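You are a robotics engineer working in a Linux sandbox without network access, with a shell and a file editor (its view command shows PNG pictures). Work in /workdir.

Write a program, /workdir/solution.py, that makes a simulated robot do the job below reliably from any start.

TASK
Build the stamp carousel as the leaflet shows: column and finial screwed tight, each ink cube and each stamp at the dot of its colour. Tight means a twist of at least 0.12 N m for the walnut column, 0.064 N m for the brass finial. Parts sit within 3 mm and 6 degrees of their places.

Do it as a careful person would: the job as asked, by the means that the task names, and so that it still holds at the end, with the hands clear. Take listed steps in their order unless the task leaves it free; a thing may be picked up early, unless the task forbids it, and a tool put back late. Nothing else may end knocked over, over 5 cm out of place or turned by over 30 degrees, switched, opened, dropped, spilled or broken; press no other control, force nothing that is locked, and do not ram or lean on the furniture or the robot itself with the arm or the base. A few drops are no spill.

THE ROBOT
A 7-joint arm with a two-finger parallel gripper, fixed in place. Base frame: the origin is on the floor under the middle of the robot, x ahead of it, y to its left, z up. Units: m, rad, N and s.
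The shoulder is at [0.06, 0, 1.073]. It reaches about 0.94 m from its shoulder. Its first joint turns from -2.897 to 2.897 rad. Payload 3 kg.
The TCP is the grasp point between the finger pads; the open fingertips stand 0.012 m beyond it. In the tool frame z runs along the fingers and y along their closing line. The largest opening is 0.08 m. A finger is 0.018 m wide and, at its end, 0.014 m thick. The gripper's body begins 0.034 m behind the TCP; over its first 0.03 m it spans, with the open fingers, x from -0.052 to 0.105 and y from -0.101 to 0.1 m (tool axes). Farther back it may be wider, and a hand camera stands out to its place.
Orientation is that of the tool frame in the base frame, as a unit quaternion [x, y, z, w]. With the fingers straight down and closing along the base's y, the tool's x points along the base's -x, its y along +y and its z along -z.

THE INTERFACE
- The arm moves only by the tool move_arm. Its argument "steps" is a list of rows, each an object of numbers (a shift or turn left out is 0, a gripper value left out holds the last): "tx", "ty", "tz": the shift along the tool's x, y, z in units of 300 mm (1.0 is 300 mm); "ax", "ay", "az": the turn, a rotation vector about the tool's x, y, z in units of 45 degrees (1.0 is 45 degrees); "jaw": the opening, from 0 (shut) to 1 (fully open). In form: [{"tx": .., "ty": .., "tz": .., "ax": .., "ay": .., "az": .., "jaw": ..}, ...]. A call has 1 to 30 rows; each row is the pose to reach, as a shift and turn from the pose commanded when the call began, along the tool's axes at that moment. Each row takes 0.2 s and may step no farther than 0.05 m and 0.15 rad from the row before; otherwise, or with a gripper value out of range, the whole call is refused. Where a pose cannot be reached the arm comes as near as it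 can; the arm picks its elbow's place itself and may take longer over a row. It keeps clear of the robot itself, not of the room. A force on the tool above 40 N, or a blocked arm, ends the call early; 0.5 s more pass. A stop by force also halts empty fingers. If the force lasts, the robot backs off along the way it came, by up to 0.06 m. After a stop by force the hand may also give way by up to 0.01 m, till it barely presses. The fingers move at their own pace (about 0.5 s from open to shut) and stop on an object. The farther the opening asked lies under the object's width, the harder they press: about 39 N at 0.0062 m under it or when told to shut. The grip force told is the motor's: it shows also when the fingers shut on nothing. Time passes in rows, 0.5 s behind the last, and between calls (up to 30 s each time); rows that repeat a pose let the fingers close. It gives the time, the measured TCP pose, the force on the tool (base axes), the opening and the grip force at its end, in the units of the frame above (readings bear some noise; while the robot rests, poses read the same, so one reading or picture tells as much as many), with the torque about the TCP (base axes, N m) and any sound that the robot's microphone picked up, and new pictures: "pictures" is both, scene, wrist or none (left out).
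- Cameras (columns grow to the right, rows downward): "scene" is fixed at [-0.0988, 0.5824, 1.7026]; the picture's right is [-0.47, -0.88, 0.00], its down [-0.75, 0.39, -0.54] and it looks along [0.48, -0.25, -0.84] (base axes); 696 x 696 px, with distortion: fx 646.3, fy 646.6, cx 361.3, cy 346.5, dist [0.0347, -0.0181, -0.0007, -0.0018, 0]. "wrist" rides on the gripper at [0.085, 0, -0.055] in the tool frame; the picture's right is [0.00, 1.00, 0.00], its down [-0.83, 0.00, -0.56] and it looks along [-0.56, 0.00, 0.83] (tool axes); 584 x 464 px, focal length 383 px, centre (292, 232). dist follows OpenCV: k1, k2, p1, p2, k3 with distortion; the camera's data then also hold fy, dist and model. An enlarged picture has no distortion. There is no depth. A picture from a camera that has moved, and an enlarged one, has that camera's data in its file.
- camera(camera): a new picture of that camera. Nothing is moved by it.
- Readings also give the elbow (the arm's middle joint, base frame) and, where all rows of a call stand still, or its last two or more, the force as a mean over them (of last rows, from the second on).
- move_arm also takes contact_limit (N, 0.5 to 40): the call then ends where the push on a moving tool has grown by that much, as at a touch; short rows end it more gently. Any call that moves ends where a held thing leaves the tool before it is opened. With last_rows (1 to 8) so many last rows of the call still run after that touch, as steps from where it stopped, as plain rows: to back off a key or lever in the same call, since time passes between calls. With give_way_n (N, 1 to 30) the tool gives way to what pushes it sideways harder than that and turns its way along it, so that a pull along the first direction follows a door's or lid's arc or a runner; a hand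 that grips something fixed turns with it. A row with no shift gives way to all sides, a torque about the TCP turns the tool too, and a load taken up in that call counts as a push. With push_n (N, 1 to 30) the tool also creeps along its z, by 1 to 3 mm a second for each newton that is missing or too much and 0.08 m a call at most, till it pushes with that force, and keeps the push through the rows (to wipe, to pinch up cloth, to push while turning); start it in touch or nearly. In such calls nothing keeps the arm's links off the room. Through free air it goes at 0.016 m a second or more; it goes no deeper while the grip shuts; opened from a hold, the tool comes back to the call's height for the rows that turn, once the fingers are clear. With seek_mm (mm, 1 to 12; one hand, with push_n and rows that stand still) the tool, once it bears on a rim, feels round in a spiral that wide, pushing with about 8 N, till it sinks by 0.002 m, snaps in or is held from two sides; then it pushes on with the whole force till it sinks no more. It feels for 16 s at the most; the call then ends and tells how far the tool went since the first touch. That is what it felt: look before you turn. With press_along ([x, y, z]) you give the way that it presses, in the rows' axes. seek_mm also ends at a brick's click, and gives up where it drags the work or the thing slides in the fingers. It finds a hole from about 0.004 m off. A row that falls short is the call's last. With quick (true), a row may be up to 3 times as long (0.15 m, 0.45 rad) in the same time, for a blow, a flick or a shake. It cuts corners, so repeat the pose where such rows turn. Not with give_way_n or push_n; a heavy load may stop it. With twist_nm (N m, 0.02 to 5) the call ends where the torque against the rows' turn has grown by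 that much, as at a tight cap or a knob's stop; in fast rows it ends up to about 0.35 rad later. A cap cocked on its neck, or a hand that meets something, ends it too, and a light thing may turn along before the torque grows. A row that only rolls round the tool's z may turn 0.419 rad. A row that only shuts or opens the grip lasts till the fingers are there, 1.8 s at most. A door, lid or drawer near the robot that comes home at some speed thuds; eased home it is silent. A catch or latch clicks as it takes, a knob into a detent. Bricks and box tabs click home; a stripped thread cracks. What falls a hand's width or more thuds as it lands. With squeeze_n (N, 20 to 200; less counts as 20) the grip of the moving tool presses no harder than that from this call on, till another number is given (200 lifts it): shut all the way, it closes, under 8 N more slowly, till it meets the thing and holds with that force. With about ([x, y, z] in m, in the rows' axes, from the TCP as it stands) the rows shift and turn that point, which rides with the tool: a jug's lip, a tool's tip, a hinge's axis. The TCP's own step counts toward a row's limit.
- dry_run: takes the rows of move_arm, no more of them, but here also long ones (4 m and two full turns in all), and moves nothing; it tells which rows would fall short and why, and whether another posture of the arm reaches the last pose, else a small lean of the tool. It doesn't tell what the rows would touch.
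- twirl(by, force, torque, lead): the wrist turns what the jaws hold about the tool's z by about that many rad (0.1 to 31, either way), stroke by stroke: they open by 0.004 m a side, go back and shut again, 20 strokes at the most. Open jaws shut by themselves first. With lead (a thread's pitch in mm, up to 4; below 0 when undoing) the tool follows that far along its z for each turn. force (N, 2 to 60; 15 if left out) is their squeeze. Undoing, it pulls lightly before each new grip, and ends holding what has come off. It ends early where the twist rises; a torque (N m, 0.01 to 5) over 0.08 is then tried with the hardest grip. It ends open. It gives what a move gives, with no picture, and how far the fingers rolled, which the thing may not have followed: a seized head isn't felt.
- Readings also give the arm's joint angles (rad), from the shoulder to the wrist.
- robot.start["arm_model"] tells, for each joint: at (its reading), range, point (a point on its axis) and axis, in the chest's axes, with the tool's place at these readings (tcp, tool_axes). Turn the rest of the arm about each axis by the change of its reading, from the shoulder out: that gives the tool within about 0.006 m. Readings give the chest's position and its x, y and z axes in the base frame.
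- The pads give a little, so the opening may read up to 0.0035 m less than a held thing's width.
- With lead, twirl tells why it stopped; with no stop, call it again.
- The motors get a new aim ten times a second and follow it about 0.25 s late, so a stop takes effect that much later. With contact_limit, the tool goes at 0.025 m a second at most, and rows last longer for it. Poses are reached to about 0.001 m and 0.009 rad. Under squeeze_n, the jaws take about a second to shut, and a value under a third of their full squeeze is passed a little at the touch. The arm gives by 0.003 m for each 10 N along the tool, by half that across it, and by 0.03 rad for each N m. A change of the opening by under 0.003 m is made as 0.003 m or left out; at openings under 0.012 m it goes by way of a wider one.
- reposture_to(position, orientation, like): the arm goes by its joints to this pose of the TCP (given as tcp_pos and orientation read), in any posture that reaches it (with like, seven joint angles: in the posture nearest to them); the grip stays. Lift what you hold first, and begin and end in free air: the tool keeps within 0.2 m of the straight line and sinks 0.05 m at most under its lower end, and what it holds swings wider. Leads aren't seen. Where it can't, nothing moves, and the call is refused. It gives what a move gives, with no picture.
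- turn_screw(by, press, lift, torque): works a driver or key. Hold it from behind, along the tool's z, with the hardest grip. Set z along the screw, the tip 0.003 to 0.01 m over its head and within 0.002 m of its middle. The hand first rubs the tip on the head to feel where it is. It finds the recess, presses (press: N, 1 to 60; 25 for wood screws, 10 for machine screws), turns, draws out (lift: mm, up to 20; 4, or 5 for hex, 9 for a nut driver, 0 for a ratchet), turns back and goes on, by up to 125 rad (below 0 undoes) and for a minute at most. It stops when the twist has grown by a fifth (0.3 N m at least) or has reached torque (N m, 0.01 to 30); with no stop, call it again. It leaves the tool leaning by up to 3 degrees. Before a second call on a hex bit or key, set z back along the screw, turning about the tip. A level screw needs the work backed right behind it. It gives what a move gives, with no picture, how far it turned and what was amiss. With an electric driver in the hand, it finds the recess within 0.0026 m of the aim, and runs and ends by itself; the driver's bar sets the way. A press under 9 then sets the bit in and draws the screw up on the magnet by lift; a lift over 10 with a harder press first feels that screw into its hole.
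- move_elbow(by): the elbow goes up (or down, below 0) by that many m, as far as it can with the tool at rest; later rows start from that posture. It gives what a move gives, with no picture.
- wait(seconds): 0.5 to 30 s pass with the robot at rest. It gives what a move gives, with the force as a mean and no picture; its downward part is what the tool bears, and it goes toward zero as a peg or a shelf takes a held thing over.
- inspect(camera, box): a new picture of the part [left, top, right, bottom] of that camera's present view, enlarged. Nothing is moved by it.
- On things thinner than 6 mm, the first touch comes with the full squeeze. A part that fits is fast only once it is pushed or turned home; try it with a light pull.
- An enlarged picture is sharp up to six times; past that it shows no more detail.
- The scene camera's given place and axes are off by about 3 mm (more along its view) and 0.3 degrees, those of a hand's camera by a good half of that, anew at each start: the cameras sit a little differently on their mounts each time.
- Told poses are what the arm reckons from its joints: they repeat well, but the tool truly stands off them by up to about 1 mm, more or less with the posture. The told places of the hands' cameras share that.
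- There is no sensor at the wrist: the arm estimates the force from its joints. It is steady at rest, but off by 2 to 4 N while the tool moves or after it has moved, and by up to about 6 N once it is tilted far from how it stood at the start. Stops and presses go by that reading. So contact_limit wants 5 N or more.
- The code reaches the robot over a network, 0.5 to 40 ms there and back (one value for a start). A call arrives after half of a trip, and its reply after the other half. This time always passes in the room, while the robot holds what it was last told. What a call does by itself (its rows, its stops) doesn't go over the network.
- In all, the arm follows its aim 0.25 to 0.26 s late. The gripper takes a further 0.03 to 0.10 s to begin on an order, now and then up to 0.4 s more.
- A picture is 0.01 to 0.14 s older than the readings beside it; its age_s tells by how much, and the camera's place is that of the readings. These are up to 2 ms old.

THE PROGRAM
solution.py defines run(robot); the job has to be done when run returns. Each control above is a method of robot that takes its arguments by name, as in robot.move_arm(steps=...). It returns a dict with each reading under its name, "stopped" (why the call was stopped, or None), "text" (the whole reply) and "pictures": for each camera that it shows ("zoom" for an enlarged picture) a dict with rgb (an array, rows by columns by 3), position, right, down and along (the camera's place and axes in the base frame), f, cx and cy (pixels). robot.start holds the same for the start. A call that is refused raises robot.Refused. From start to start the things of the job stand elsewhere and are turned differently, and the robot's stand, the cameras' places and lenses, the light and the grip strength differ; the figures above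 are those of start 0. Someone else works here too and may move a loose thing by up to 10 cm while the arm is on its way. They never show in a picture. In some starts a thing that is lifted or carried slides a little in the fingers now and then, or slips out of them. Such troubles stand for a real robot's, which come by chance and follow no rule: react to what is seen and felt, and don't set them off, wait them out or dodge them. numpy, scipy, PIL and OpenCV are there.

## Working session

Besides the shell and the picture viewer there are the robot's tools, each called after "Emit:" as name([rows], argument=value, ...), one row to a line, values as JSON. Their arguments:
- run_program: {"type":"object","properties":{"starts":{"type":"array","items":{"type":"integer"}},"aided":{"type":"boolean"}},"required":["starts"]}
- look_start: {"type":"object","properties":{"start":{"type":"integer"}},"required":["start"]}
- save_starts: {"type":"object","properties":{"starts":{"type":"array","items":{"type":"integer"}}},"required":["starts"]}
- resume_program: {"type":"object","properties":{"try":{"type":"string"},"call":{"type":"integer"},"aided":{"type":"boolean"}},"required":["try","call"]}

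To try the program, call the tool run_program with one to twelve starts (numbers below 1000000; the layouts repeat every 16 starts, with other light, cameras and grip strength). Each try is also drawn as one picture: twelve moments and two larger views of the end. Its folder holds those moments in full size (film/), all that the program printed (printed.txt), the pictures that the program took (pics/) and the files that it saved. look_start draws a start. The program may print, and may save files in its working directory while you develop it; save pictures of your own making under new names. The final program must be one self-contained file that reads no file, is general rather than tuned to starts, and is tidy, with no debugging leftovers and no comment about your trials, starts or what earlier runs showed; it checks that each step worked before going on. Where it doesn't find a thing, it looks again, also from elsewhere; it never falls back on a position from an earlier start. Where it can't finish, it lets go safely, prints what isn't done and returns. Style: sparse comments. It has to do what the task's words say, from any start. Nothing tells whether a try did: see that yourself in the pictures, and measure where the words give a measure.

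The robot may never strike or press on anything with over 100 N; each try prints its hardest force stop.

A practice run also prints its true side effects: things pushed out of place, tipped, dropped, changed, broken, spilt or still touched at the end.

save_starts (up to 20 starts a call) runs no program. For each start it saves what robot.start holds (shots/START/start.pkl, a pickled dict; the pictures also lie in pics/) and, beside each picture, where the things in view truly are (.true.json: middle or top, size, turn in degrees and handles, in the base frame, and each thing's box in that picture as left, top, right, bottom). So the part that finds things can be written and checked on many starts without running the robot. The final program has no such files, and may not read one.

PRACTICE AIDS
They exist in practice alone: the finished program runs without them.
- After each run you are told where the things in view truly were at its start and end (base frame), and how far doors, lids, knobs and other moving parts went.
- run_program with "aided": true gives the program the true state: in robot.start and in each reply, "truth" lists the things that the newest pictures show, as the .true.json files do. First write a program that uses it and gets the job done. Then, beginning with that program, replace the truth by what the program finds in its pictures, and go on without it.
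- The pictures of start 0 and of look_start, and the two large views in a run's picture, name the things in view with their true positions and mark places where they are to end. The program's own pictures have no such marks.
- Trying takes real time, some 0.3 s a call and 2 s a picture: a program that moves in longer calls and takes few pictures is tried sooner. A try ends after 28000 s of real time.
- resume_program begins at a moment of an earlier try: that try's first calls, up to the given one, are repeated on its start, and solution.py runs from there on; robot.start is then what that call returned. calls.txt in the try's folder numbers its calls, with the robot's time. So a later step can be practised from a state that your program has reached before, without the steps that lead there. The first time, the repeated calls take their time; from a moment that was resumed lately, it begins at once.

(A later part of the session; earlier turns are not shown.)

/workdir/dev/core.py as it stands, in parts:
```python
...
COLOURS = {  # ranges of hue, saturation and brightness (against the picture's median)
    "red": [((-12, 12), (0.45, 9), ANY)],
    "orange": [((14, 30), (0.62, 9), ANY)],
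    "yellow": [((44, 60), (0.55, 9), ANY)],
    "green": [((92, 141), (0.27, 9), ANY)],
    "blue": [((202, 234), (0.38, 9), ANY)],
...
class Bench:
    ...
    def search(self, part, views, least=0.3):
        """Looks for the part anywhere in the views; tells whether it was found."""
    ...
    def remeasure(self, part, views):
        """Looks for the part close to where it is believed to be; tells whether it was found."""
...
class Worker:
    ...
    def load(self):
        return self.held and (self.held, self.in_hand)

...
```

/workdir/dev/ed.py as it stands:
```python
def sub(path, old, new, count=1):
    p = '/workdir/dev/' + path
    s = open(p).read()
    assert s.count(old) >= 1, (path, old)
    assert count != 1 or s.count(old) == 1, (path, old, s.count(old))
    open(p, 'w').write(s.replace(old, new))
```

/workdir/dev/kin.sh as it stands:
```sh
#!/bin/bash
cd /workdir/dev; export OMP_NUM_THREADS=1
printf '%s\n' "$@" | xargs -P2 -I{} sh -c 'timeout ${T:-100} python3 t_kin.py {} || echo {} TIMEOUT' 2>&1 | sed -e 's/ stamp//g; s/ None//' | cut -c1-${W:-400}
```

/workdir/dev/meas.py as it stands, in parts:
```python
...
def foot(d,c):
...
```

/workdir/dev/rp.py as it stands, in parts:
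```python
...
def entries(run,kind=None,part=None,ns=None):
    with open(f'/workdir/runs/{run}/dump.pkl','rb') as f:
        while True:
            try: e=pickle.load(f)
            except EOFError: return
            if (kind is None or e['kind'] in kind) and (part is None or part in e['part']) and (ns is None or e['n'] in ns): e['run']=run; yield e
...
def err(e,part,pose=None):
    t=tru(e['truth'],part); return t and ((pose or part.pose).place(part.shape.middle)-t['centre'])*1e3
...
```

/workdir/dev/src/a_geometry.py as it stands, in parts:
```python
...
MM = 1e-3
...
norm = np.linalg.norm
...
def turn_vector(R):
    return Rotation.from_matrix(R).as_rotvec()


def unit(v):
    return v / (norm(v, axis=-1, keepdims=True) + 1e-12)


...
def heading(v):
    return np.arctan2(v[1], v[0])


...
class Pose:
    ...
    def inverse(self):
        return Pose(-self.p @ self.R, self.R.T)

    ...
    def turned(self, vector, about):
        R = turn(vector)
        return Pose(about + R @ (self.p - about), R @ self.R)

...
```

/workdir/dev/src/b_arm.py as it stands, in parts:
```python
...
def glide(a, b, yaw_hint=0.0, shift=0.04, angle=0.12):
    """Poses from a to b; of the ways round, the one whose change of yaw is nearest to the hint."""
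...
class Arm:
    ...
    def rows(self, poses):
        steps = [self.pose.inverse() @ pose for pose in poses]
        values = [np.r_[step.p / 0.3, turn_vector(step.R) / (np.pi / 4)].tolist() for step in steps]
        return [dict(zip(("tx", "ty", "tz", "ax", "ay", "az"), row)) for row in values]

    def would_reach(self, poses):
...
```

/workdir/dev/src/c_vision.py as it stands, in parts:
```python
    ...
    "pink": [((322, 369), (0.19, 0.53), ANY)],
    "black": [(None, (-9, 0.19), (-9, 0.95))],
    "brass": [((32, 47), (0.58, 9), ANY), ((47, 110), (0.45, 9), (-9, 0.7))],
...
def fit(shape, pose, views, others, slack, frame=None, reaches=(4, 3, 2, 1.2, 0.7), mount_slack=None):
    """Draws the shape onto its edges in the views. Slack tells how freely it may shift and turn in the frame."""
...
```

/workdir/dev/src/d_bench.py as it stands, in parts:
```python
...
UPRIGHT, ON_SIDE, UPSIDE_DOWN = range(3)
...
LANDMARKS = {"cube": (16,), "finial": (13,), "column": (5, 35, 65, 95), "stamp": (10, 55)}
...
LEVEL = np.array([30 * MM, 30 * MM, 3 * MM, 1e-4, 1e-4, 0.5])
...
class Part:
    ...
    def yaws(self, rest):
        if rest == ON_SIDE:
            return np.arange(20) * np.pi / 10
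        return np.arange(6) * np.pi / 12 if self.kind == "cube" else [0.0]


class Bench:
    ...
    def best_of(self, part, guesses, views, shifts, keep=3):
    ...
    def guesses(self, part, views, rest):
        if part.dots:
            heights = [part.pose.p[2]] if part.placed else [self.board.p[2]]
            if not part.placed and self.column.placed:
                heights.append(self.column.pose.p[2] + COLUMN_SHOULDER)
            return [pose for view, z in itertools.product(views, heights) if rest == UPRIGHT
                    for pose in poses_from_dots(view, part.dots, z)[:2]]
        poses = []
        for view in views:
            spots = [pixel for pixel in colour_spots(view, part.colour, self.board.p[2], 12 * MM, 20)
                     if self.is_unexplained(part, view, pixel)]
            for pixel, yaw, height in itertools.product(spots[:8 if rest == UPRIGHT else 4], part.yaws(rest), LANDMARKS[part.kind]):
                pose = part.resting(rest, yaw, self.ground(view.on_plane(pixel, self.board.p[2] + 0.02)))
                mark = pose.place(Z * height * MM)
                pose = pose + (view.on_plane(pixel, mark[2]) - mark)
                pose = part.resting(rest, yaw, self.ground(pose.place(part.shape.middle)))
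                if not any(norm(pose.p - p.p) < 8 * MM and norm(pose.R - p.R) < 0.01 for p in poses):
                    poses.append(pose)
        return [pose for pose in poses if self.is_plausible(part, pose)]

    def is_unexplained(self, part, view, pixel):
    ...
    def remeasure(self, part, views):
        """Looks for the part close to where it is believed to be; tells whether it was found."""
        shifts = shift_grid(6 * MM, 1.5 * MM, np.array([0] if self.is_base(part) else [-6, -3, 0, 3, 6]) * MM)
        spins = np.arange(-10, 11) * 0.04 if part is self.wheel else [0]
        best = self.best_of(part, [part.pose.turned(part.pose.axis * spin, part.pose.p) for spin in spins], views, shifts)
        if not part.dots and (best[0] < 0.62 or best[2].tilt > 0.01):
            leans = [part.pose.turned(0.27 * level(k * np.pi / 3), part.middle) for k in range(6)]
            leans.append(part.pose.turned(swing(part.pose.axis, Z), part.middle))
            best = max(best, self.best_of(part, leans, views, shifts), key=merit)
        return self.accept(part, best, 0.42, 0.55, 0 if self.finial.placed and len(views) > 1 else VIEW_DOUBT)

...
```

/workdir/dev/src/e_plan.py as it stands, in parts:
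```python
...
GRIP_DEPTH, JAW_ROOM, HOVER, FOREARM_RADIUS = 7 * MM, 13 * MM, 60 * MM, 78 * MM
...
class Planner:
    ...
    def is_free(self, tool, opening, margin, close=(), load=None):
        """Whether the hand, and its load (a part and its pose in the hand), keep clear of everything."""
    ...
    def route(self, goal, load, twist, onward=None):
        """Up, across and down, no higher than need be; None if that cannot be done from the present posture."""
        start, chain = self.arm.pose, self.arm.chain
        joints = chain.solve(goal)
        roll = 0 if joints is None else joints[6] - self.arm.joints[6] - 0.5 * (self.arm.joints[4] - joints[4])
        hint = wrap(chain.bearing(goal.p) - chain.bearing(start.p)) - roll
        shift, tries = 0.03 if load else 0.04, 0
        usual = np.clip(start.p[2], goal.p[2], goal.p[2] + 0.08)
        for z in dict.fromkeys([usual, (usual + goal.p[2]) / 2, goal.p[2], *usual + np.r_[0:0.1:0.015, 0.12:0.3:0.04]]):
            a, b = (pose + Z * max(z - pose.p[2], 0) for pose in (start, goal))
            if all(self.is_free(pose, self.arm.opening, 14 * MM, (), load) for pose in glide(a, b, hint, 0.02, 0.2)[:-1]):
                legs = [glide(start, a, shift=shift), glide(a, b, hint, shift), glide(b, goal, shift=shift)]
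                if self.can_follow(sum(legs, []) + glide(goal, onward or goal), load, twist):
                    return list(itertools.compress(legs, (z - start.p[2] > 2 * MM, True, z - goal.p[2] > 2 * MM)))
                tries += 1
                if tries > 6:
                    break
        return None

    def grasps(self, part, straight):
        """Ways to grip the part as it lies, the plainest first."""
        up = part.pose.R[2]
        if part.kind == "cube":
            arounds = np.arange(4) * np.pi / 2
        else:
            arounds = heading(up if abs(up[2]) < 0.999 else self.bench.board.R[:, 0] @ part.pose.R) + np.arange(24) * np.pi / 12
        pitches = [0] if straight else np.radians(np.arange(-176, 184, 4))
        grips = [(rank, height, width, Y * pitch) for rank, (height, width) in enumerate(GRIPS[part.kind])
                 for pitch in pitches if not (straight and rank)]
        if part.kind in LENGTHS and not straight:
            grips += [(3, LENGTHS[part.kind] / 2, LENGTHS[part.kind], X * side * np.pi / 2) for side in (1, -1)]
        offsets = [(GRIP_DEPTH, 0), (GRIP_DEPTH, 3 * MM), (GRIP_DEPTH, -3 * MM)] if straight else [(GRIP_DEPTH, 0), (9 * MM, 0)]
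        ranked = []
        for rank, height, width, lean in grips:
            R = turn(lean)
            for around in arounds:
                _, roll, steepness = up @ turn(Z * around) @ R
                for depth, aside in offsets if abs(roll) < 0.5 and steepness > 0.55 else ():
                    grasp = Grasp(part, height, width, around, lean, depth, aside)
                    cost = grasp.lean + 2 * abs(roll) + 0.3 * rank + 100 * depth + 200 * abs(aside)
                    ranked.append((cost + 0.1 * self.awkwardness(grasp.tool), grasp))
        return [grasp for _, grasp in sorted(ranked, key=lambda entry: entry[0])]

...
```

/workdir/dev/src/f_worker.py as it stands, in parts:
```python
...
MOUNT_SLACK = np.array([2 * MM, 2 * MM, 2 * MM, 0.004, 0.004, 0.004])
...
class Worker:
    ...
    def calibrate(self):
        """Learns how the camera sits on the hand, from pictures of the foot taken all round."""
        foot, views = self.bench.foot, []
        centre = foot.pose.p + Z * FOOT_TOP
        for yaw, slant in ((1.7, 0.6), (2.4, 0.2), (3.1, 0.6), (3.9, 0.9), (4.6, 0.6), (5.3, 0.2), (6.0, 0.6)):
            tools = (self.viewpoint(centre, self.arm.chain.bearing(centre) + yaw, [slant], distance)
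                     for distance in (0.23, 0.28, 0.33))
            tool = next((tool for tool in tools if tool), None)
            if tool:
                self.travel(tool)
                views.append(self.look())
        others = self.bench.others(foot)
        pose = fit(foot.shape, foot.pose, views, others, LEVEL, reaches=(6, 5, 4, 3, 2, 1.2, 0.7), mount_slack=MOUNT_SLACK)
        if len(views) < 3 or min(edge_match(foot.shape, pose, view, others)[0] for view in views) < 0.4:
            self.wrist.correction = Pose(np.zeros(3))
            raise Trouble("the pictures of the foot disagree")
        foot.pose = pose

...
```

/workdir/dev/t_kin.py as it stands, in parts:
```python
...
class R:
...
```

```bash
cd /workdir/dev; cat > t_blk.py <<'E'
from rp import *
import core, glob
old=list(core.COLOURS['black'])
new=old+[((20, 70), (-9, 0.5), (-9, 0.27)), ((20, 70), (-9, 0.3), (-9, 0.75))]
for run in sys.argv[1:]:
  for e in entries(run,('rem','search'),'black cube'):
    res=[]
    for c in (old,new):
        core.COLOURS['black']=c
        B,p,V=load(e)
        last=[]
        acc=B.accept
        B.accept=lambda part,found,*a:(last.append(found),acc(part,found,*a))[1]
        ok=B.remeasure(p,V) if e['kind']=='rem' else B.search(p,V,0.4)
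        f=last[-1]
        res.append('%s e%.2f c%.2f %s'%(ok,f[0],f[1],None if f[2] is None else err(e,p,f[2])))
    print(run,e['kind'],e['n'],' -> '.join(res),flush=True)
E
export OMP_NUM_THREADS=1; ls ../runs | tail -32 | tr '\n' ' '; (python3 t_blk.py 019_start{2,7,8,11} > o1.txt &  python3 t_blk.py 019_start{12,13} > o2.txt; wait); cat o1.txt o2.txt | sed 's/  */ /g'
```

```text
010_start14 010_start17 010_start20 010_start29 010_start3 010_start6 010_start9 011_start2 011_start9 012_start2 013_start2 013_start9 014_start9 015_start1 015_start14 015_start3 015_start5 016_start1 016_start14 016_start3 016_start4 017_start1 017_start10 017_start14 017_start2 018_start14 019_start11 019_start12 019_start13 019_start2 019_start7 019_start8 019_start2 search 14 True e0.61 c0.83 [-3.8 1.4 -0.2] -> True e0.61 c0.83 [-3.8 1.4 -0.2]
019_start2 rem 53 True e0.71 c0.69 [0.1 0. 0.9] -> True e0.71 c0.84 [0.1 0. 0.9]
019_start2 rem 85 True e0.68 c-0.01 [ 0. -0.1 0.1] -> True e0.68 c0.74 [ 0. -0.1 0.1]
019_start2 rem 230 True e0.60 c0.74 [ 0.2 -0.6 0.3] -> True e0.58 c0.90 [-0. -0.1 -0.4]
019_start7 search 14 True e0.50 c0.71 [-3.7 1.6 1.1] -> True e0.50 c0.81 [-3.7 1.6 1.1]
019_start7 rem 61 True e0.70 c0.47 [0.2 0.1 0.6] -> True e0.70 c0.49 [0.2 0.1 0.6]
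019_start7 rem 101 True e0.62 c-0.01 [0.8 0.2 0.2] -> True e0.62 c0.80 [0.8 0.2 0.2]
019_start7 rem 275 True e0.63 c0.73 [ 0.8 0.1 -0. ] -> True e0.63 c0.84 [ 0.8 0.1 -0. ]
019_start8 search 14 True e0.51 c0.74 [-0.6 -1. 1.9] -> True e0.51 c0.74 [-0.6 -1. 1.9]
019_start8 rem 52 True e0.73 c0.64 [0.2 0.5 1.3] -> True e0.73 c0.83 [0.2 0.5 1.3]
019_start8 rem 87 True e0.71 c0.07 [-0.2 0.6 0.9] -> True e0.71 c0.63 [-0.2 0.6 0.9]
019_start8 rem 226 True e0.65 c0.78 [-0.4 0.5 1. ] -> True e0.65 c0.86 [-0.4 0.5 1. ]
019_start11 search 14 True e0.53 c0.81 [-0.5 -1.3 0.3] -> True e0.53 c0.81 [-0.5 -1.3 0.3]
019_start11 rem 61 True e0.67 c0.00 [-1.8 -1.2 1.4] -> True e0.67 c0.49 [-1.8 -1.2 1.4]
019_start11 rem 92 True e0.59 c0.02 [-0.7 -0.3 1.5] -> True e0.59 c0.79 [-1.5 0.4 -0.6]
019_start11 rem 261 True e0.63 c0.79 [-1. -1. 0.4] -> True e0.63 c0.88 [-1. -1. 0.4]
019_start12 search 14 True e0.52 c0.75 [ 1.7 -0.1 0.7] -> True e0.52 c0.75 [ 1.7 -0.1 0.7]
019_start12 rem 52 True e0.65 c0.09 [-0.5 -0.8 1.1] -> True e0.65 c0.58 [-0.5 -0.8 1.1]
019_start12 rem 97 False e0.49 c0.03 [0.5 0.3 1.7] -> True e0.49 c0.78 [0.5 0.3 1.7]
019_start12 rem 110 True e0.53 c0.74 [ 0.5 1.9 -4.8] -> True e0.55 c0.91 [ 0.9 -0.1 -1.6]
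019_start12 rem 118 False e0.51 c0.00 [ 0.3 -0.7 0.5] -> True e0.51 c0.78 [ 0.3 -0.7 0.5]
019_start12 search 119 False e0.51 c0.07 [87.8 -0.5 2.2] -> True e0.60 c0.78 [-0.5 -4.8 7.3]
019_start12 search 129 True e0.49 c0.74 [ 1.5 -2.5 2.7] -> True e0.49 c0.86 [ 1.5 -2.5 2.7]
019_start12 rem 138 True e0.63 c0.02 [ 0.3 -0.7 0.4] -> True e0.63 c0.71 [ 0.3 -0.7 0.4]
019_start12 rem 178 False e0.51 c0.00 [-0. 0.1 0.6] -> True e0.51 c0.84 [-0. 0.1 0.6]
019_start12 rem 191 True e0.54 c0.76 [ 0.4 0.5 -1. ] -> True e0.50 c0.92 [ 0.1 3.2 -5.3]
019_start12 rem 199 False e0.55 c-0.01 [-0.3 0. -0.3] -> True e0.55 c0.82 [-0.3 0.1 -0.3]
019_start12 search 200 False e0.45 c0.06 [85.6 -1.2 3.5] -> True e0.62 c0.76 [-0.2 4.5 -3.2]
019_start12 search 210 True e0.49 c0.74 [ 1.3 -1.2 1.9] -> True e0.49 c0.85 [ 1.3 -1.2 2. ]
019_start12 rem 219 True e0.63 c0.03 [-0.2 0.2 0.4] -> True e0.63 c0.74 [-0.2 0.2 0.4]
019_start12 rem 255 True e0.58 c-0.01 [-0.2 -0.1 0.1] -> True e0.58 c0.78 [-0.2 -0.1 0.1]
019_start12 rem 454 True e0.50 c0.74 [ 0.1 0.6 -0.5] -> True e0.52 c0.85 [-2.4 0.3 -3.8]
019_start12 rem 471 True e0.51 c0.79 [ 0.3 0.6 -0.1] -> True e0.50 c0.87 [ 0.8 -0.5 1.2]
019_start13 search 14 True e0.59 c0.76 [-1.2 -1.1 0.5] -> True e0.59 c0.76 [-1.2 -1.1 0.5]
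019_start13 rem 61 True e0.74 c0.06 [-0.8 -0.5 0.9] -> True e0.74 c0.57 [-0.8 -0.5 0.9]
019_start13 rem 83 False e0.10 c0.00 [ 70.6 -61.1 6.8] -> False e0.10 c0.00 [ 70.6 -61.1 6.8]
019_start13 search 83 True e0.59 c0.74 [-0.4 -1.1 1.5] -> True e0.59 c0.74 [-0.4 -1.1 1.5]
019_start13 rem 92 True e0.69 c0.07 [-0.6 0.2 0.8] -> True e0.69 c0.32 [-0.6 0.2 0.8]
019_start13 rem 117 True e0.72 c-0.01 [0. 0.1 0.3] -> True e0.72 c0.66 [0. 0.1 0.3]
019_start13 rem 268 True e0.66 c0.77 [-0.3 0.2 -0.3] -> True e0.66 c0.89 [-0.3 0.2 -0.3]
```

```bash
cd /workdir/dev; python3 - <<'E'
from ed import sub
sub('src/c_vision.py', '''    "black": [(None, (-9, 0.19), (-9, 0.95))],''', '''    "black": [(None, (-9, 0.19), (-9, 0.95)), ((20, 70), (-9, 0.3), (-9, 0.75)), ((20, 70), (-9, 0.5), (-9, 0.27))],''')
sub('src/b_arm.py', '''        steps = [self.pose.inverse() @ pose for pose in poses]
        values = [np.r_[step.p / 0.3, turn_vector(step.R) / (np.pi / 4)].tolist() for step in steps]
        return [dict(zip(("tx", "ty", "tz", "ax", "ay", "az"), row)) for row in values]
''', '''        rows, last = [], np.zeros(3)
        for pose in poses:
            step = self.pose.inverse() @ pose
            vector = turn_vector(step.R)
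            last = min(vector, vector - 2 * np.pi * unit(vector), key=lambda way: norm(way - last))
            values = np.r_[step.p / 0.3, last / (np.pi / 4)].tolist()
            rows.append(dict(zip(("tx", "ty", "tz", "ax", "ay", "az"), values)))
        return rows
''')
E
./build.sh; awk 'length>120{print FILENAME": "FNR": "length}' src/*.py; cat t_kin.py | head -60
```

```text
src/d_bench.py: 221: 132
src/d_bench.py: 258: 122
src/e_plan.py: 112: 122
src/e_plan.py: 127: 128
src/e_plan.py: 133: 128
src/f_worker.py: 163: 123
"""Kinematic dry run of the whole job with perfect perception."""
from off import *
import pickle, core, collections
np.set_printoptions(precision=1,suppress=True,linewidth=170)
class Refused(Exception): pass
class R:
    Refused=Refused
    def __init__(s,st):
        s.start=st; s.C=Chain(st); s.q=s.C.at.copy(); s.op=.08; s.n=0; s.job=None; s.ev=[]; s.lim=np.array(st['arm_model']['range']).T
    def rep(s,stop=None,**k):
        s.n+=1; t=s.C.forward(s.q)[0]
        return dict({'tcp_pos':t.p,'orientation':Rotation.from_matrix(t.R).as_quat(),'joint angles':s.q.copy(),'opening':s.op,'gripper_force':30,'stopped':stop},**k)
    def move_arm(s,steps,**k):
        t=last=s.C.forward(s.q)[0]
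        for r in steps:
            p=t@Pose(np.array([r.get(a,0) for a in('tx','ty','tz')])*.3,turn(np.array([r.get(a,0) for a in('ax','ay','az')])*np.pi/4))
            if norm(p.p-last.p)>.05 or norm(turn_vector(p.R@last.R.T))>.15: s.ev.append('ROW'); raise Refused('row')
            last=p; q=s.C.reach(s.q,p)
            if q is None or np.any((q<s.lim[0])|(q>s.lim[1])): s.ev.append(f'LIMIT{s.q}'); break
            s.q=q
            if 'jaw' in r: s.op=r['jaw']*.08 or s.w
        return s.rep()
    def reposture_to(s,position,orientation,like):
        s.ev.append('U*' if s.job.held else 'U'); s.q=np.array(like); return s.rep()
    def dry_run(s,steps): assert len(steps)<=30; return {}
    def twirl(s,**k): return s.rep('torque asked for')
def setup(s):
    st=pickle.load(open(f'/workdir/shots/{s}/start.pkl','rb')); T=truths(s); r=R(st); J=Job(r); r.job=J; B=J.bench
    tb=T.get('teal craft board')
    if tb: B.board=Pose([*tb['centre'][:2],.7495],turn(Z*np.radians(tb['yaw'])))
    else: B.map_board([View(st['pictures']['scene'],Camera('scene',None))],.7495)
    for p in B.parts:
        t=tru(T,p)
        if t is None: p.pose=p.resting(0,0,B.ground(B.board.place(np.array([-.2,-.16,0])))); continue
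        c=np.array(t['centre']); Rm=turn(Z*np.radians(t['yaw']))
        if t['tilt']:
            if p.kind=='cube': Rm=turn(B.board.R[:,0]*np.radians(t['tilt']))@Rm
            else: Rm=Rm@turn(Y*np.radians(t['tilt']))
        p.pose=Pose(c-Rm@p.shape.middle,Rm)
    B.peg.pose=B.column.pose
    cam=Camera('scene',None); pic=st['pictures']['scene']; cam.balance(View(pic,cam)); B.map_leaflet([View(pic,cam)])
    return r,J,B
def patch(r,J,B):
    J.look=lambda *a:None; B.remeasure=lambda *a:True; B.search=lambda *a:True
    def ml(): J.held.pose=J.arm.pose@J.in_hand
    J.measure_load=ml
    def lower(tool,force=0): J.arm.creep(tool); return 0
    J.lower=lower
    def survey():
        J.sweep(WHOLE_BOARD); core.fit=lambda sh,p,*a,**k:p; core.edge_match=lambda *a:(1,1); J.calibrate(); B.foot.placed=True
    J.survey=survey
    take=J.take
    def tk(part,g):
        r.w=g.width; 
        if g.lean>.2 or g.style[0]!=GRIPS[part.kind][0][0]: r.ev.append('%s h%d l%d'%(part.name,g.style[0],np.degrees(g.lean)))
        take(part,g)
    J.take=tk
    mr=J.make_room; J.make_room=lambda p,m:(r.ev.append('ROOM:'+p.name),mr(p,m))[1]
    pa=J.put_aside; J.put_aside=lambda rest:(r.ev.append('>%d'%rest),pa(rest))
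    ct=J.catch_thread; J.catch_thread=lambda:ct() or True
```

```bash
cd /workdir/dev; python3 - <<'E'
from ed import sub
sub('src/d_bench.py', '''                     if self.is_unexplained(part, view, pixel)]
            for pixel, yaw, height in itertools.product(spots[:8 if rest == UPRIGHT else 4], part.yaws(rest), LANDMARKS[part.kind]):
''', '''                     if self.is_unexplained(part, view, pixel)][:8 if rest == UPRIGHT else 4]
            for pixel, yaw, height in itertools.product(spots, part.yaws(rest), LANDMARKS[part.kind]):
''')
sub('src/d_bench.py', '''        best = self.best_of(part, [part.pose.turned(part.pose.axis * spin, part.pose.p) for spin in spins], views, shifts)
''', '''        guesses = [part.pose.turned(part.pose.axis * spin, part.pose.p) for spin in spins]
        best = self.best_of(part, guesses, views, shifts)
''')
sub('src/e_plan.py', '''            if all(self.is_free(pose, self.arm.opening, 14 * MM, (), load) for pose in glide(a, b, hint, 0.02, 0.2)[:-1]):
''', '''            across = glide(a, b, hint, 0.02, 0.2)[:-1]
            if all(self.is_free(pose, self.arm.opening, 14 * MM, (), load) for pose in across):
''')
sub('src/e_plan.py', '''            arounds = heading(up if abs(up[2]) < 0.999 else self.bench.board.R[:, 0] @ part.pose.R) + np.arange(24) * np.pi / 12
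''', '''            first = up if abs(up[2]) < 0.999 else self.bench.board.R[:, 0] @ part.pose.R
            arounds = heading(first) + np.arange(24) * np.pi / 12
''')
sub('src/e_plan.py', '''        offsets = [(GRIP_DEPTH, 0), (GRIP_DEPTH, 3 * MM), (GRIP_DEPTH, -3 * MM)] if straight else [(GRIP_DEPTH, 0), (9 * MM, 0)]
''', '''        offsets = [(GRIP_DEPTH, 0)] + ([(GRIP_DEPTH, 3 * MM), (GRIP_DEPTH, -3 * MM)] if straight else [(9 * MM, 0)])
''')
sub('src/f_worker.py', '''        pose = fit(foot.shape, foot.pose, views, others, LEVEL, reaches=(6, 5, 4, 3, 2, 1.2, 0.7), mount_slack=MOUNT_SLACK)
''', '''        pose = fit(foot.shape, foot.pose, views, others, LEVEL, reaches=(6, 5, 4, 3, 2, 1.2, 0.7),
                   mount_slack=MOUNT_SLACK)
''')
E
./build.sh; awk 'length>120{print FILENAME": "FNR": "length}' src/*.py; ./kin.sh 0 3 6 9
```

```text
0 8s 366 U green cube h14 l15 >0 U U U  
3 10s 397 green cube h14 l18 U >1 green h53 l35 >0 U  
9 7s 355 U U  
6 15s 395 pink h53 l32 >0 blue h53 l20 >0 U  
```

Emit:
run_program(starts=[32,33,34,35,36,37,38,39], aided=false)

```text
start 32: the program ran to its end; ended at 1405 s after 800 calls; force stops 0; side effects: none; picture: runs/020_start32/film.png
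truly, at the start (base frame, m): carousel foot middle [0.454, 0.251, 0.764], turned -87.0 degrees; red ink cube middle [0.389, 0.44, 0.759], turned -37.0 degrees; green ink cube middle [0.214, 0.395, 0.758], turned -93.0 degrees; blue ink cube middle [0.439, 0.49, 0.759], turned -37.0 degrees; black ink cube middle [0.3, 0.351, 0.759], turned -76.0 degrees; notched wheel middle [0.225, 0.582, 0.759], turned 100.0 degrees; pink flower stamp middle [0.776, 0.215, 0.781], turned 172.0 degrees; orange flower stamp middle [0.576, 0.09, 0.781], turned 68.0 degrees; yellow flower stamp middle [0.71, 0.105, 0.781], turned -45.0 degrees; green flower stamp middle [0.649, 0.03, 0.781], turned 90.0 degrees; blue flower stamp middle [0.713, 0.244, 0.781], turned 27.0 degrees; purple flower stamp middle [0.677, 0.166, 0.781], turned 57.0 degrees; walnut column middle [0.619, 0.288, 0.811], turned -45.0 degrees; brass finial middle [0.584, 0.2, 0.759], turned -98.0 degrees; teal craft board middle [0.474, 0.334, 0.751], turned -45.0 degrees
truly, at the end (base frame, m): carousel foot middle [0.454, 0.251, 0.764], turned -87.0 degrees; red ink cube middle [0.408, 0.293, 0.771], turned -87.0 degrees; green ink cube middle [0.412, 0.205, 0.771], turned -87.0 degrees; blue ink cube middle [0.5, 0.21, 0.771], turned 3.0 degrees; black ink cube middle [0.495, 0.298, 0.771], turned -177.0 degrees; notched wheel middle [0.454, 0.251, 0.872], turned -90.0 degrees; pink flower stamp middle [0.394, 0.251, 0.853], turned 104.0 degrees; orange flower stamp middle [0.424, 0.199, 0.853], turned 71.0 degrees; yellow flower stamp middle [0.484, 0.199, 0.853], turned 46.0 degrees; green flower stamp middle [0.515, 0.25, 0.853], turned -140.0 degrees; blue flower stamp middle [0.484, 0.303, 0.853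], turned -174.0 degrees; purple flower stamp middle [0.425, 0.303, 0.853], turned -64.0 degrees; walnut column middle [0.454, 0.251, 0.829], turned -3.0 degrees; brass finial middle [0.454, 0.251, 0.893], turned -115.0 degrees; teal craft board middle [0.474, 0.334, 0.751], turned -45.0 degrees
Mishap: the yellow stamp slipped out of the fingers
Mishap: the green stamp slipped out of the fingers
The carousel is built.

start 33: the program ran to its end; ended at 1462 s after 855 calls; force stops 0; side effects: none; picture: runs/020_start33/film.png
truly, at the start (base frame, m): carousel foot middle [0.482, 0.342, 0.764], turned -44.0 degrees; red ink cube middle [0.389, 0.44, 0.759], turned -36.0 degrees; green ink cube middle [0.295, 0.311, 0.757], turned -170.0 degrees; blue ink cube middle [0.437, 0.49, 0.759], turned -36.0 degrees; black ink cube middle [0.336, 0.386, 0.759], turned -50.0 degrees; notched wheel middle [0.271, 0.592, 0.759], turned -25.0 degrees; pink flower stamp middle [0.769, 0.195, 0.781], turned -53.0 degrees; orange flower stamp middle [0.507, 0.017, 0.747], turned -100.0 degrees; yellow flower stamp middle [0.73, 0.103, 0.781], turned -165.0 degrees; green flower stamp middle [0.664, 0.018, 0.781], turned -2.0 degrees; blue flower stamp middle [0.684, 0.242, 0.781], turned -44.0 degrees; purple flower stamp middle [0.649, 0.175, 0.781], turned -23.0 degrees; walnut column middle [0.62, 0.291, 0.811], turned -44.0 degrees; brass finial middle [0.399, 0.201, 0.75], turned -88.0 degrees
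truly, at the end (base frame, m): carousel foot middle [0.482, 0.342, 0.764], turned -45.0 degrees; red ink cube middle [0.42, 0.342, 0.771], turned -135.0 degrees; green ink cube middle [0.482, 0.28, 0.771], turned -135.0 degrees; blue ink cube middle [0.545, 0.343, 0.771], turned -135.0 degrees; black ink cube middle [0.482, 0.404, 0.771], turned -135.0 degrees; notched wheel middle [0.483, 0.343, 0.872], turned -60.0 degrees; pink flower stamp middle [0.432, 0.312, 0.853], turned -72.0 degrees; orange flower stamp middle [0.484, 0.284, 0.853], turned 37.0 degrees; yellow flower stamp middle [0.535, 0.315, 0.853], turned -59.0 degrees; green flower stamp middle [0.534, 0.372, 0.853], turned 165.0 degrees; blue flower stamp middle [0.481, 0.402, 0.853], turned -154.0 degrees; purple flower stamp middle [0.431, 0.372, 0.853], turned -105.0 degrees; walnut column middle [0.482, 0.342, 0.829], turned 2.0 degrees; brass finial middle [0.482, 0.342, 0.893], turned -9.0 degrees; teal craft board middle [0.475, 0.335, 0.751], turned -44.0 degrees
The carousel is built.

start 34: the program ran to its end; ended at 1258 s after 713 calls; force stops 0; side effects: none; picture: runs/020_start34/film.png
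truly, at the start (base frame, m): carousel foot middle [0.276, 0.546, 0.764], turned 0.0 degrees; red ink cube middle [0.141, 0.551, 0.759], turned 8.0 degrees; green ink cube middle [0.133, 0.407, 0.759], turned -38.0 degrees; blue ink cube middle [0.141, 0.621, 0.759], turned 8.0 degrees; black ink cube middle [0.141, 0.476, 0.759], turned -6.0 degrees; notched wheel middle [-0.087, 0.59, 0.759], turned -90.0 degrees; pink flower stamp middle [0.586, 0.611, 0.781], turned 0.0 degrees; orange flower stamp middle [0.508, 0.436, 0.781], turned -21.0 degrees; yellow flower stamp middle [0.591, 0.531, 0.781], turned 0.0 degrees; green flower stamp middle [0.636, 0.455, 0.781], turned 155.0 degrees; blue flower stamp middle [0.491, 0.636, 0.781], turned -89.0 degrees; purple flower stamp middle [0.521, 0.562, 0.781], turned 136.0 degrees; walnut column middle [0.411, 0.606, 0.811], turned 0.0 degrees; brass finial middle [0.412, 0.424, 0.759], turned 97.0 degrees
truly, at the end (base frame, m): carousel foot middle [0.276, 0.546, 0.764], turned 0.0 degrees; red ink cube middle [0.232, 0.502, 0.771], turned 0.0 degrees; green ink cube middle [0.32, 0.502, 0.771], turned -89.0 degrees; blue ink cube middle [0.32, 0.589, 0.771], turned -90.0 degrees; black ink cube middle [0.232, 0.589, 0.771], turned -90.0 degrees; notched wheel middle [0.276, 0.546, 0.872], turned -24.0 degrees; pink flower stamp middle [0.251, 0.491, 0.853], turned -25.0 degrees; orange flower stamp middle [0.312, 0.499, 0.853], turned 16.0 degrees; yellow flower stamp middle [0.336, 0.553, 0.853], turned 97.0 degrees; green flower stamp middle [0.3, 0.601, 0.853], turned -33.0 degrees; blue flower stamp middle [0.241, 0.594, 0.853], turned 153.0 degrees; purple flower stamp middle [0.216, 0.54, 0.853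], turned 52.0 degrees; walnut column middle [0.276, 0.546, 0.829], turned 47.0 degrees; brass finial middle [0.276, 0.546, 0.893], turned 118.0 degrees; teal craft board middle [0.276, 0.536, 0.751], turned 0.0 degrees
The carousel is built.

start 35: the program ran to its end; ended at 1382 s after 796 calls; force stops 0; side effects: none; picture: runs/020_start35/film.png
truly, at the start (base frame, m): carousel foot middle [0.134, 0.617, 0.764], turned 0.0 degrees; red ink cube middle [-0.001, 0.622, 0.759], turned 8.0 degrees; green ink cube middle [-0.067, 0.46, 0.756], turned -155.0 degrees; blue ink cube middle [-0.001, 0.692, 0.759], turned 8.0 degrees; black ink cube middle [-0.002, 0.515, 0.759], turned 82.0 degrees; notched wheel middle [-0.208, 0.632, 0.759], turned 68.0 degrees; pink flower stamp middle [0.433, 0.675, 0.781], turned 79.0 degrees; orange flower stamp middle [0.349, 0.474, 0.781], turned 111.0 degrees; yellow flower stamp middle [0.449, 0.602, 0.781], turned 0.0 degrees; green flower stamp middle [0.576, 0.486, 0.754], turned 89.0 degrees; blue flower stamp middle [0.335, 0.706, 0.781], turned -121.0 degrees; purple flower stamp middle [0.354, 0.607, 0.781], turned 0.0 degrees; walnut column middle [0.269, 0.677, 0.811], turned 0.0 degrees; brass finial middle [0.234, 0.511, 0.759], turned -90.0 degrees
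truly, at the end (base frame, m): carousel foot middle [0.134, 0.617, 0.764], turned 0.0 degrees; red ink cube middle [0.09, 0.573, 0.771], turned 1.0 degrees; green ink cube middle [0.178, 0.572, 0.771], turned -180.0 degrees; blue ink cube middle [0.177, 0.66, 0.771], turned -90.0 degrees; black ink cube middle [0.09, 0.661, 0.771], turned 0.0 degrees; notched wheel middle [0.133, 0.617, 0.872], turned 2.0 degrees; pink flower stamp middle [0.137, 0.559, 0.853], turned 69.0 degrees; orange flower stamp middle [0.188, 0.59, 0.853], turned 163.0 degrees; yellow flower stamp middle [0.182, 0.65, 0.853], turned 109.0 degrees; green flower stamp middle [0.131, 0.678, 0.853], turned 169.0 degrees; blue flower stamp middle [0.079, 0.645, 0.853], turned 126.0 degrees; purple flower stamp middle [0.082, 0.583, 0.853], turned -71.0 degrees; walnut column middle [0.134, 0.617, 0.829], turned 46.0 degrees; brass finial middle [0.134, 0.617, 0.893], turned -41.0 degrees; teal craft board middle [0.134, 0.607, 0.751], turned 0.0 degrees
The carousel is built.

start 36: the program ran to its end; ended at 1364 s after 790 calls; force stops 0; side effects: none; picture: runs/020_start36/film.png
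truly, at the start (base frame, m): carousel foot middle [0.24, 0.511, 0.764], turned 0.0 degrees; red ink cube middle [0.105, 0.516, 0.759], turned 8.0 degrees; green ink cube middle [0.047, 0.396, 0.759], turned 95.0 degrees; blue ink cube middle [0.105, 0.586, 0.759], turned 8.0 degrees; black ink cube middle [0.115, 0.383, 0.759], turned -141.0 degrees; notched wheel middle [-0.11, 0.586, 0.759], turned -136.0 degrees; pink flower stamp middle [0.55, 0.576, 0.781], turned 0.0 degrees; orange flower stamp middle [0.461, 0.414, 0.781], turned -45.0 degrees; yellow flower stamp middle [0.573, 0.457, 0.781], turned -33.0 degrees; green flower stamp middle [0.542, 0.311, 0.753], turned 152.0 degrees; blue flower stamp middle [0.437, 0.605, 0.781], turned 42.0 degrees; purple flower stamp middle [0.443, 0.497, 0.781], turned 125.0 degrees; walnut column middle [0.375, 0.571, 0.811], turned 0.0 degrees; brass finial middle [0.39, 0.385, 0.759], turned -83.0 degrees; teal craft board middle [0.24, 0.501, 0.751], turned 0.0 degrees
truly, at the end (base frame, m): carousel foot middle [0.24, 0.511, 0.764], turned 0.0 degrees; red ink cube middle [0.196, 0.466, 0.771], turned 0.0 degrees; green ink cube middle [0.284, 0.466, 0.771], turned 0.0 degrees; blue ink cube middle [0.285, 0.554, 0.771], turned -90.0 degrees; black ink cube middle [0.196, 0.554, 0.771], turned -180.0 degrees; notched wheel middle [0.24, 0.511, 0.872], turned -46.0 degrees; pink flower stamp middle [0.197, 0.468, 0.853], turned -44.0 degrees; orange flower stamp middle [0.255, 0.453, 0.853], turned -29.0 degrees; yellow flower stamp middle [0.298, 0.495, 0.853], turned 46.0 degrees; green flower stamp middle [0.284, 0.553, 0.853], turned 61.0 degrees; blue flower stamp middle [0.227, 0.568, 0.853], turned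 -161.0 degrees; purple flower stamp middle [0.183, 0.528, 0.853], turned 17.0 degrees; walnut column middle [0.24, 0.511, 0.829], turned 49.0 degrees; brass finial middle [0.24, 0.511, 0.893], turned -2.0 degrees; teal craft board middle [0.24, 0.501, 0.751], turned 0.0 degrees
Mishap: the fingers did not close on the green cube
The carousel is built.

start 37: the program ran to its end; ended at 1430 s after 852 calls; force stops 0; side effects: none; picture: runs/020_start37/film.png
truly, at the start (base frame, m): carousel foot middle [0.311, 0.581, 0.764], turned 0.0 degrees; red ink cube middle [0.176, 0.586, 0.759], turned 8.0 degrees; green ink cube middle [0.132, 0.429, 0.757], turned -173.0 degrees; blue ink cube middle [0.164, 0.702, 0.759], turned 179.0 degrees; black ink cube middle [0.148, 0.527, 0.759], turned 149.0 degrees; notched wheel middle [-0.046, 0.548, 0.759], turned -35.0 degrees; pink flower stamp middle [0.621, 0.646, 0.781], turned 0.0 degrees; orange flower stamp middle [0.538, 0.456, 0.781], turned -172.0 degrees; yellow flower stamp middle [0.652, 0.585, 0.781], turned 64.0 degrees; green flower stamp middle [0.619, 0.461, 0.781], turned -73.0 degrees; blue flower stamp middle [0.554, 0.687, 0.781], turned -8.0 degrees; purple flower stamp middle [0.556, 0.561, 0.781], turned -56.0 degrees; walnut column middle [0.446, 0.641, 0.811], turned 0.0 degrees; brass finial middle [0.477, 0.535, 0.759], turned -87.0 degrees; teal craft board middle [0.311, 0.571, 0.751], turned 0.0 degrees
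truly, at the end (base frame, m): carousel foot middle [0.311, 0.581, 0.764], turned 0.0 degrees; red ink cube middle [0.268, 0.537, 0.771], turned -90.0 degrees; green ink cube middle [0.356, 0.538, 0.771], turned -180.0 degrees; blue ink cube middle [0.355, 0.626, 0.771], turned 89.0 degrees; black ink cube middle [0.268, 0.626, 0.771], turned 180.0 degrees; notched wheel middle [0.311, 0.581, 0.872], turned -8.0 degrees; pink flower stamp middle [0.304, 0.522, 0.853], turned 8.0 degrees; orange flower stamp middle [0.358, 0.546, 0.853], turned -116.0 degrees; yellow flower stamp middle [0.365, 0.605, 0.853], turned -169.0 degrees; green flower stamp middle [0.32, 0.641, 0.853], turned 74.0 degrees; blue flower stamp middle [0.263, 0.617, 0.853], turned -115.0 degrees; purple flower stamp middle [0.257, 0.558, 0.853], turned -119.0 degrees; walnut column middle [0.311, 0.581, 0.829], turned 45.0 degrees; brass finial middle [0.311, 0.581, 0.893], turned -84.0 degrees; teal craft board middle [0.311, 0.571, 0.751], turned 0.0 degrees
Mishap: the purple stamp slipped out of the fingers
The carousel is built.

start 38: the program ran to its end; ended at 1361 s after 767 calls; force stops 0; side effects: none; picture: runs/020_start38/film.png
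truly, at the start (base frame, m): carousel foot middle [0.276, 0.617, 0.764], turned 0.0 degrees; red ink cube middle [0.141, 0.622, 0.759], turned 8.0 degrees; green ink cube middle [0.017, 0.519, 0.759], turned -109.0 degrees; blue ink cube middle [0.137, 0.725, 0.759], turned -130.0 degrees; black ink cube middle [0.161, 0.482, 0.759], turned 27.0 degrees; notched wheel middle [-0.023, 0.653, 0.759], turned 52.0 degrees; pink flower stamp middle [0.576, 0.721, 0.781], turned 135.0 degrees; orange flower stamp middle [0.487, 0.482, 0.781], turned 147.0 degrees; yellow flower stamp middle [0.591, 0.602, 0.781], turned 0.0 degrees; green flower stamp middle [0.571, 0.493, 0.781], turned 65.0 degrees; blue flower stamp middle [0.507, 0.733, 0.781], turned -61.0 degrees; purple flower stamp middle [0.484, 0.556, 0.781], turned 23.0 degrees; walnut column middle [0.411, 0.677, 0.811], turned 0.0 degrees; brass finial middle [0.411, 0.557, 0.759], turned 0.0 degrees; teal craft board middle [0.276, 0.607, 0.751], turned 0.0 degrees
truly, at the end (base frame, m): carousel foot middle [0.276, 0.617, 0.764], turned 0.0 degrees; red ink cube middle [0.232, 0.572, 0.771], turned 0.0 degrees; green ink cube middle [0.32, 0.573, 0.771], turned -180.0 degrees; blue ink cube middle [0.32, 0.661, 0.771], turned 90.0 degrees; black ink cube middle [0.232, 0.66, 0.771], turned 0.0 degrees; notched wheel middle [0.275, 0.617, 0.872], turned -8.0 degrees; pink flower stamp middle [0.268, 0.558, 0.853], turned 68.0 degrees; orange flower stamp middle [0.323, 0.578, 0.853], turned -166.0 degrees; yellow flower stamp middle [0.333, 0.639, 0.853], turned 111.0 degrees; green flower stamp middle [0.283, 0.677, 0.853], turned -123.0 degrees; blue flower stamp middle [0.229, 0.654, 0.853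], turned -169.0 degrees; purple flower stamp middle [0.22, 0.596, 0.853], turned -45.0 degrees; walnut column middle [0.276, 0.617, 0.829], turned 50.0 degrees; brass finial middle [0.276, 0.617, 0.893], turned 8.0 degrees; teal craft board middle [0.276, 0.607, 0.751], turned 0.0 degrees
The carousel is built.

start 39: the program ran to its end; ended at 1273 s after 716 calls; force stops 0; side effects: none; picture: runs/020_start39/film.png
truly, at the start (base frame, m): carousel foot middle [0.134, 0.617, 0.764], turned 0.0 degrees; red ink cube middle [-0.033, 0.537, 0.759], turned -51.0 degrees; green ink cube middle [-0.115, 0.456, 0.756], turned -129.0 degrees; blue ink cube middle [-0.001, 0.692, 0.759], turned 8.0 degrees; black ink cube middle [-0.004, 0.472, 0.759], turned -86.0 degrees; notched wheel middle [-0.18, 0.587, 0.759], turned -144.0 degrees; pink flower stamp middle [0.442, 0.704, 0.781], turned -30.0 degrees; orange flower stamp middle [0.366, 0.508, 0.781], turned 38.0 degrees; yellow flower stamp middle [0.47, 0.584, 0.781], turned 172.0 degrees; green flower stamp middle [0.467, 0.503, 0.781], turned 36.0 degrees; blue flower stamp middle [0.371, 0.71, 0.781], turned -6.0 degrees; purple flower stamp middle [0.373, 0.588, 0.781], turned 26.0 degrees; walnut column middle [0.269, 0.677, 0.811], turned 0.0 degrees; brass finial middle [0.231, 0.484, 0.759], turned -173.0 degrees; teal craft board middle [0.134, 0.607, 0.751], turned 0.0 degrees
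truly, at the end (base frame, m): carousel foot middle [0.135, 0.617, 0.764], turned 0.0 degrees; red ink cube middle [0.091, 0.573, 0.771], turned -90.0 degrees; green ink cube middle [0.179, 0.572, 0.771], turned 180.0 degrees; blue ink cube middle [0.18, 0.66, 0.771], turned -91.0 degrees; black ink cube middle [0.092, 0.661, 0.771], turned 179.0 degrees; notched wheel middle [0.136, 0.617, 0.872], turned -46.0 degrees; pink flower stamp middle [0.094, 0.574, 0.853], turned -90.0 degrees; orange flower stamp middle [0.151, 0.558, 0.853], turned 40.0 degrees; yellow flower stamp middle [0.194, 0.601, 0.853], turned -128.0 degrees; green flower stamp middle [0.178, 0.659, 0.853], turned 169.0 degrees; blue flower stamp middle [0.122, 0.675, 0.853], turned 160.0 degrees; purple flower stamp middle [0.078, 0.632, 0.853], turned -91.0 degrees; walnut column middle [0.135, 0.617, 0.829], turned 46.0 degrees; brass finial middle [0.135, 0.617, 0.893], turned -129.0 degrees; teal craft board middle [0.134, 0.607, 0.751], turned 0.0 degrees
The carousel is built.
```

```bash
cd /workdir; ls runs/020_start32 | grep -v '^v0' ; cat runs/020_start32/printed.txt; for s in 32 33 34 35 36 37 38 39; do f=runs/020_start$s/log.txt; echo $s dry $(grep -c DRY $f) unw $(grep -c UNWIND $f) low $(grep -c lowered $f) find $(grep -c FIND $f) remfail $(ls runs/020_start$s | grep -c FAIL) homeF $(grep -c 'home? False' $f) $(tail -1 $f); done; W=200 dev/lg 020_start36 | grep -B22 -A8 TROUBLE
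```

```text
calls.txt
dump.pkl
film
film.png
log.txt
pics
printed.txt
solution.py
Mishap: the yellow stamp slipped out of the fingers
Mishap: the green stamp slipped out of the fingers
The carousel is built.
32 dry 0 unw 4 low 16 find 0 remfail 0 homeF 0 800 1405.1 END cpu 65
33 dry 0 unw 1 low 17 find 1 remfail 4 homeF 1 855 1461.5 END cpu 74
34 dry 0 unw 3 low 13 find 1 remfail 1 homeF 0 713 1257.7 END cpu 62
35 dry 0 unw 1 low 16 find 0 remfail 0 homeF 0 796 1382.0 END cpu 66
36 dry 0 unw 4 low 15 find 0 remfail 1 homeF 0 790 1364.2 END cpu 69
37 dry 0 unw 1 low 17 find 0 remfail 0 homeF 0 852 1430.2 END cpu 74
38 dry 0 unw 1 low 16 find 0 remfail 0 homeF 0 767 1361.4 END cpu 71
39 dry 0 unw 2 low 14 find 0 remfail 0 homeF 0 716 1273.1 END cpu 58
 52 74.9 see black cube e0.73 c0.36 [115.5 382.2 760.4] t0.0 y39.3
 52 74.9 take black cube 14 [0. 0.] aside 0 lean 0
 61 87.2 opening 0.0314 30.0
 65 90.8 load black cube e0.80 d [-0.1 0.1 -0.2] rot [-0. -0. 0.5] p [-0.3 0.1 20.8] 
 66 90.8 see foot e0.72 c1.00 [241.1 510.3 765. ] t0.1 y-0.2
 70 97.9 move_arm [197. 553.6 783. ] F [0.6, 0.6, 0.3] op 0.0314 ['stopped in row 8: TOUCH'] q [1.3 0.6 0. 2.1 -0. 0.5 -0.2]
 70 97.9 lowered to -0.3
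 81 112.9 see black cube e0.68 c0.68 [197. 553.9 772.1] t0.0 y0.3
 81 112.9 home? True black cube [-0.1 -0.3 -1. ]
 81 112.9 STEP install blue cube
 90 126.3 see blue cube e0.79 c0.96 [106.7 585.5 760.7] t0.0 y7.7
 90 126.3 take blue cube 14 [0. 0.] aside 0 lean 0
 100 139.9 opening 0.0314 29.6
 104 145.1 load blue cube e0.78 d [-0. 0.1 0.1] rot [-0. 0. 0.2] p [-0.3 0.1 21.1] 
 105 145.1 see foot e0.76 c1.00 [240.9 511.1 765. ] t0.2 y-0.5
 107 149.5 move_arm [285.5 553.4 783.2] F [0.2, 0.8, 2.3] op 0.0314 ['stopped in row 8: TOUCH'] q [1.5 0.6 -0.3 2. 0.3 0.5 1. ]
 107 149.5 lowered to -0.4
 118 169.8 see blue cube e0.80 c0.83 [285.3 553.5 771.8] t0.0 y-89.9
 118 169.8 home? True blue cube [0. -0.2 -1.2]
 118 169.8 STEP install green cube
 128 186.0 see green cube e0.79 c0.99 [47.2 395.9 760.2] t0.0 y4.8
 128 186.0 take green cube 14 [0. 0.] aside 0 lean 0
 137 198.0 TROUBLE the fingers did not close on the green cube
 150 211.7 see wheel e0.70 c0.97 [-108.2 585.5 761.4] t0.0 y-45.6
 150 211.7 see foot e0.66 c1.00 [240.5 509.9 765. ] t0.1 y-0.2
 150 211.7 see yellow stamp e0.57 c0.72 [573.2 456.5 781.9] t0.0 y2.9
 150 211.7 see orange stamp e0.60 c0.91 [461.3 413.3 782.2] t0.0 y23.8
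 150 211.7 see pink stamp e0.71 c0.77 [550. 573.8 782.7] t0.0 y-3.5
 150 211.7 see purple stamp e0.66 c0.83 [443.1 495.8 782.3] t0.0 y-13.6
 150 211.7 see blue stamp e0.64 c0.81 [437.3 602.4 784.2] t0.0 y-2.7
 150 211.7 see green stamp e0.55 c0.66 [541.9 309.1 752.7] t97.0 y27.8
```

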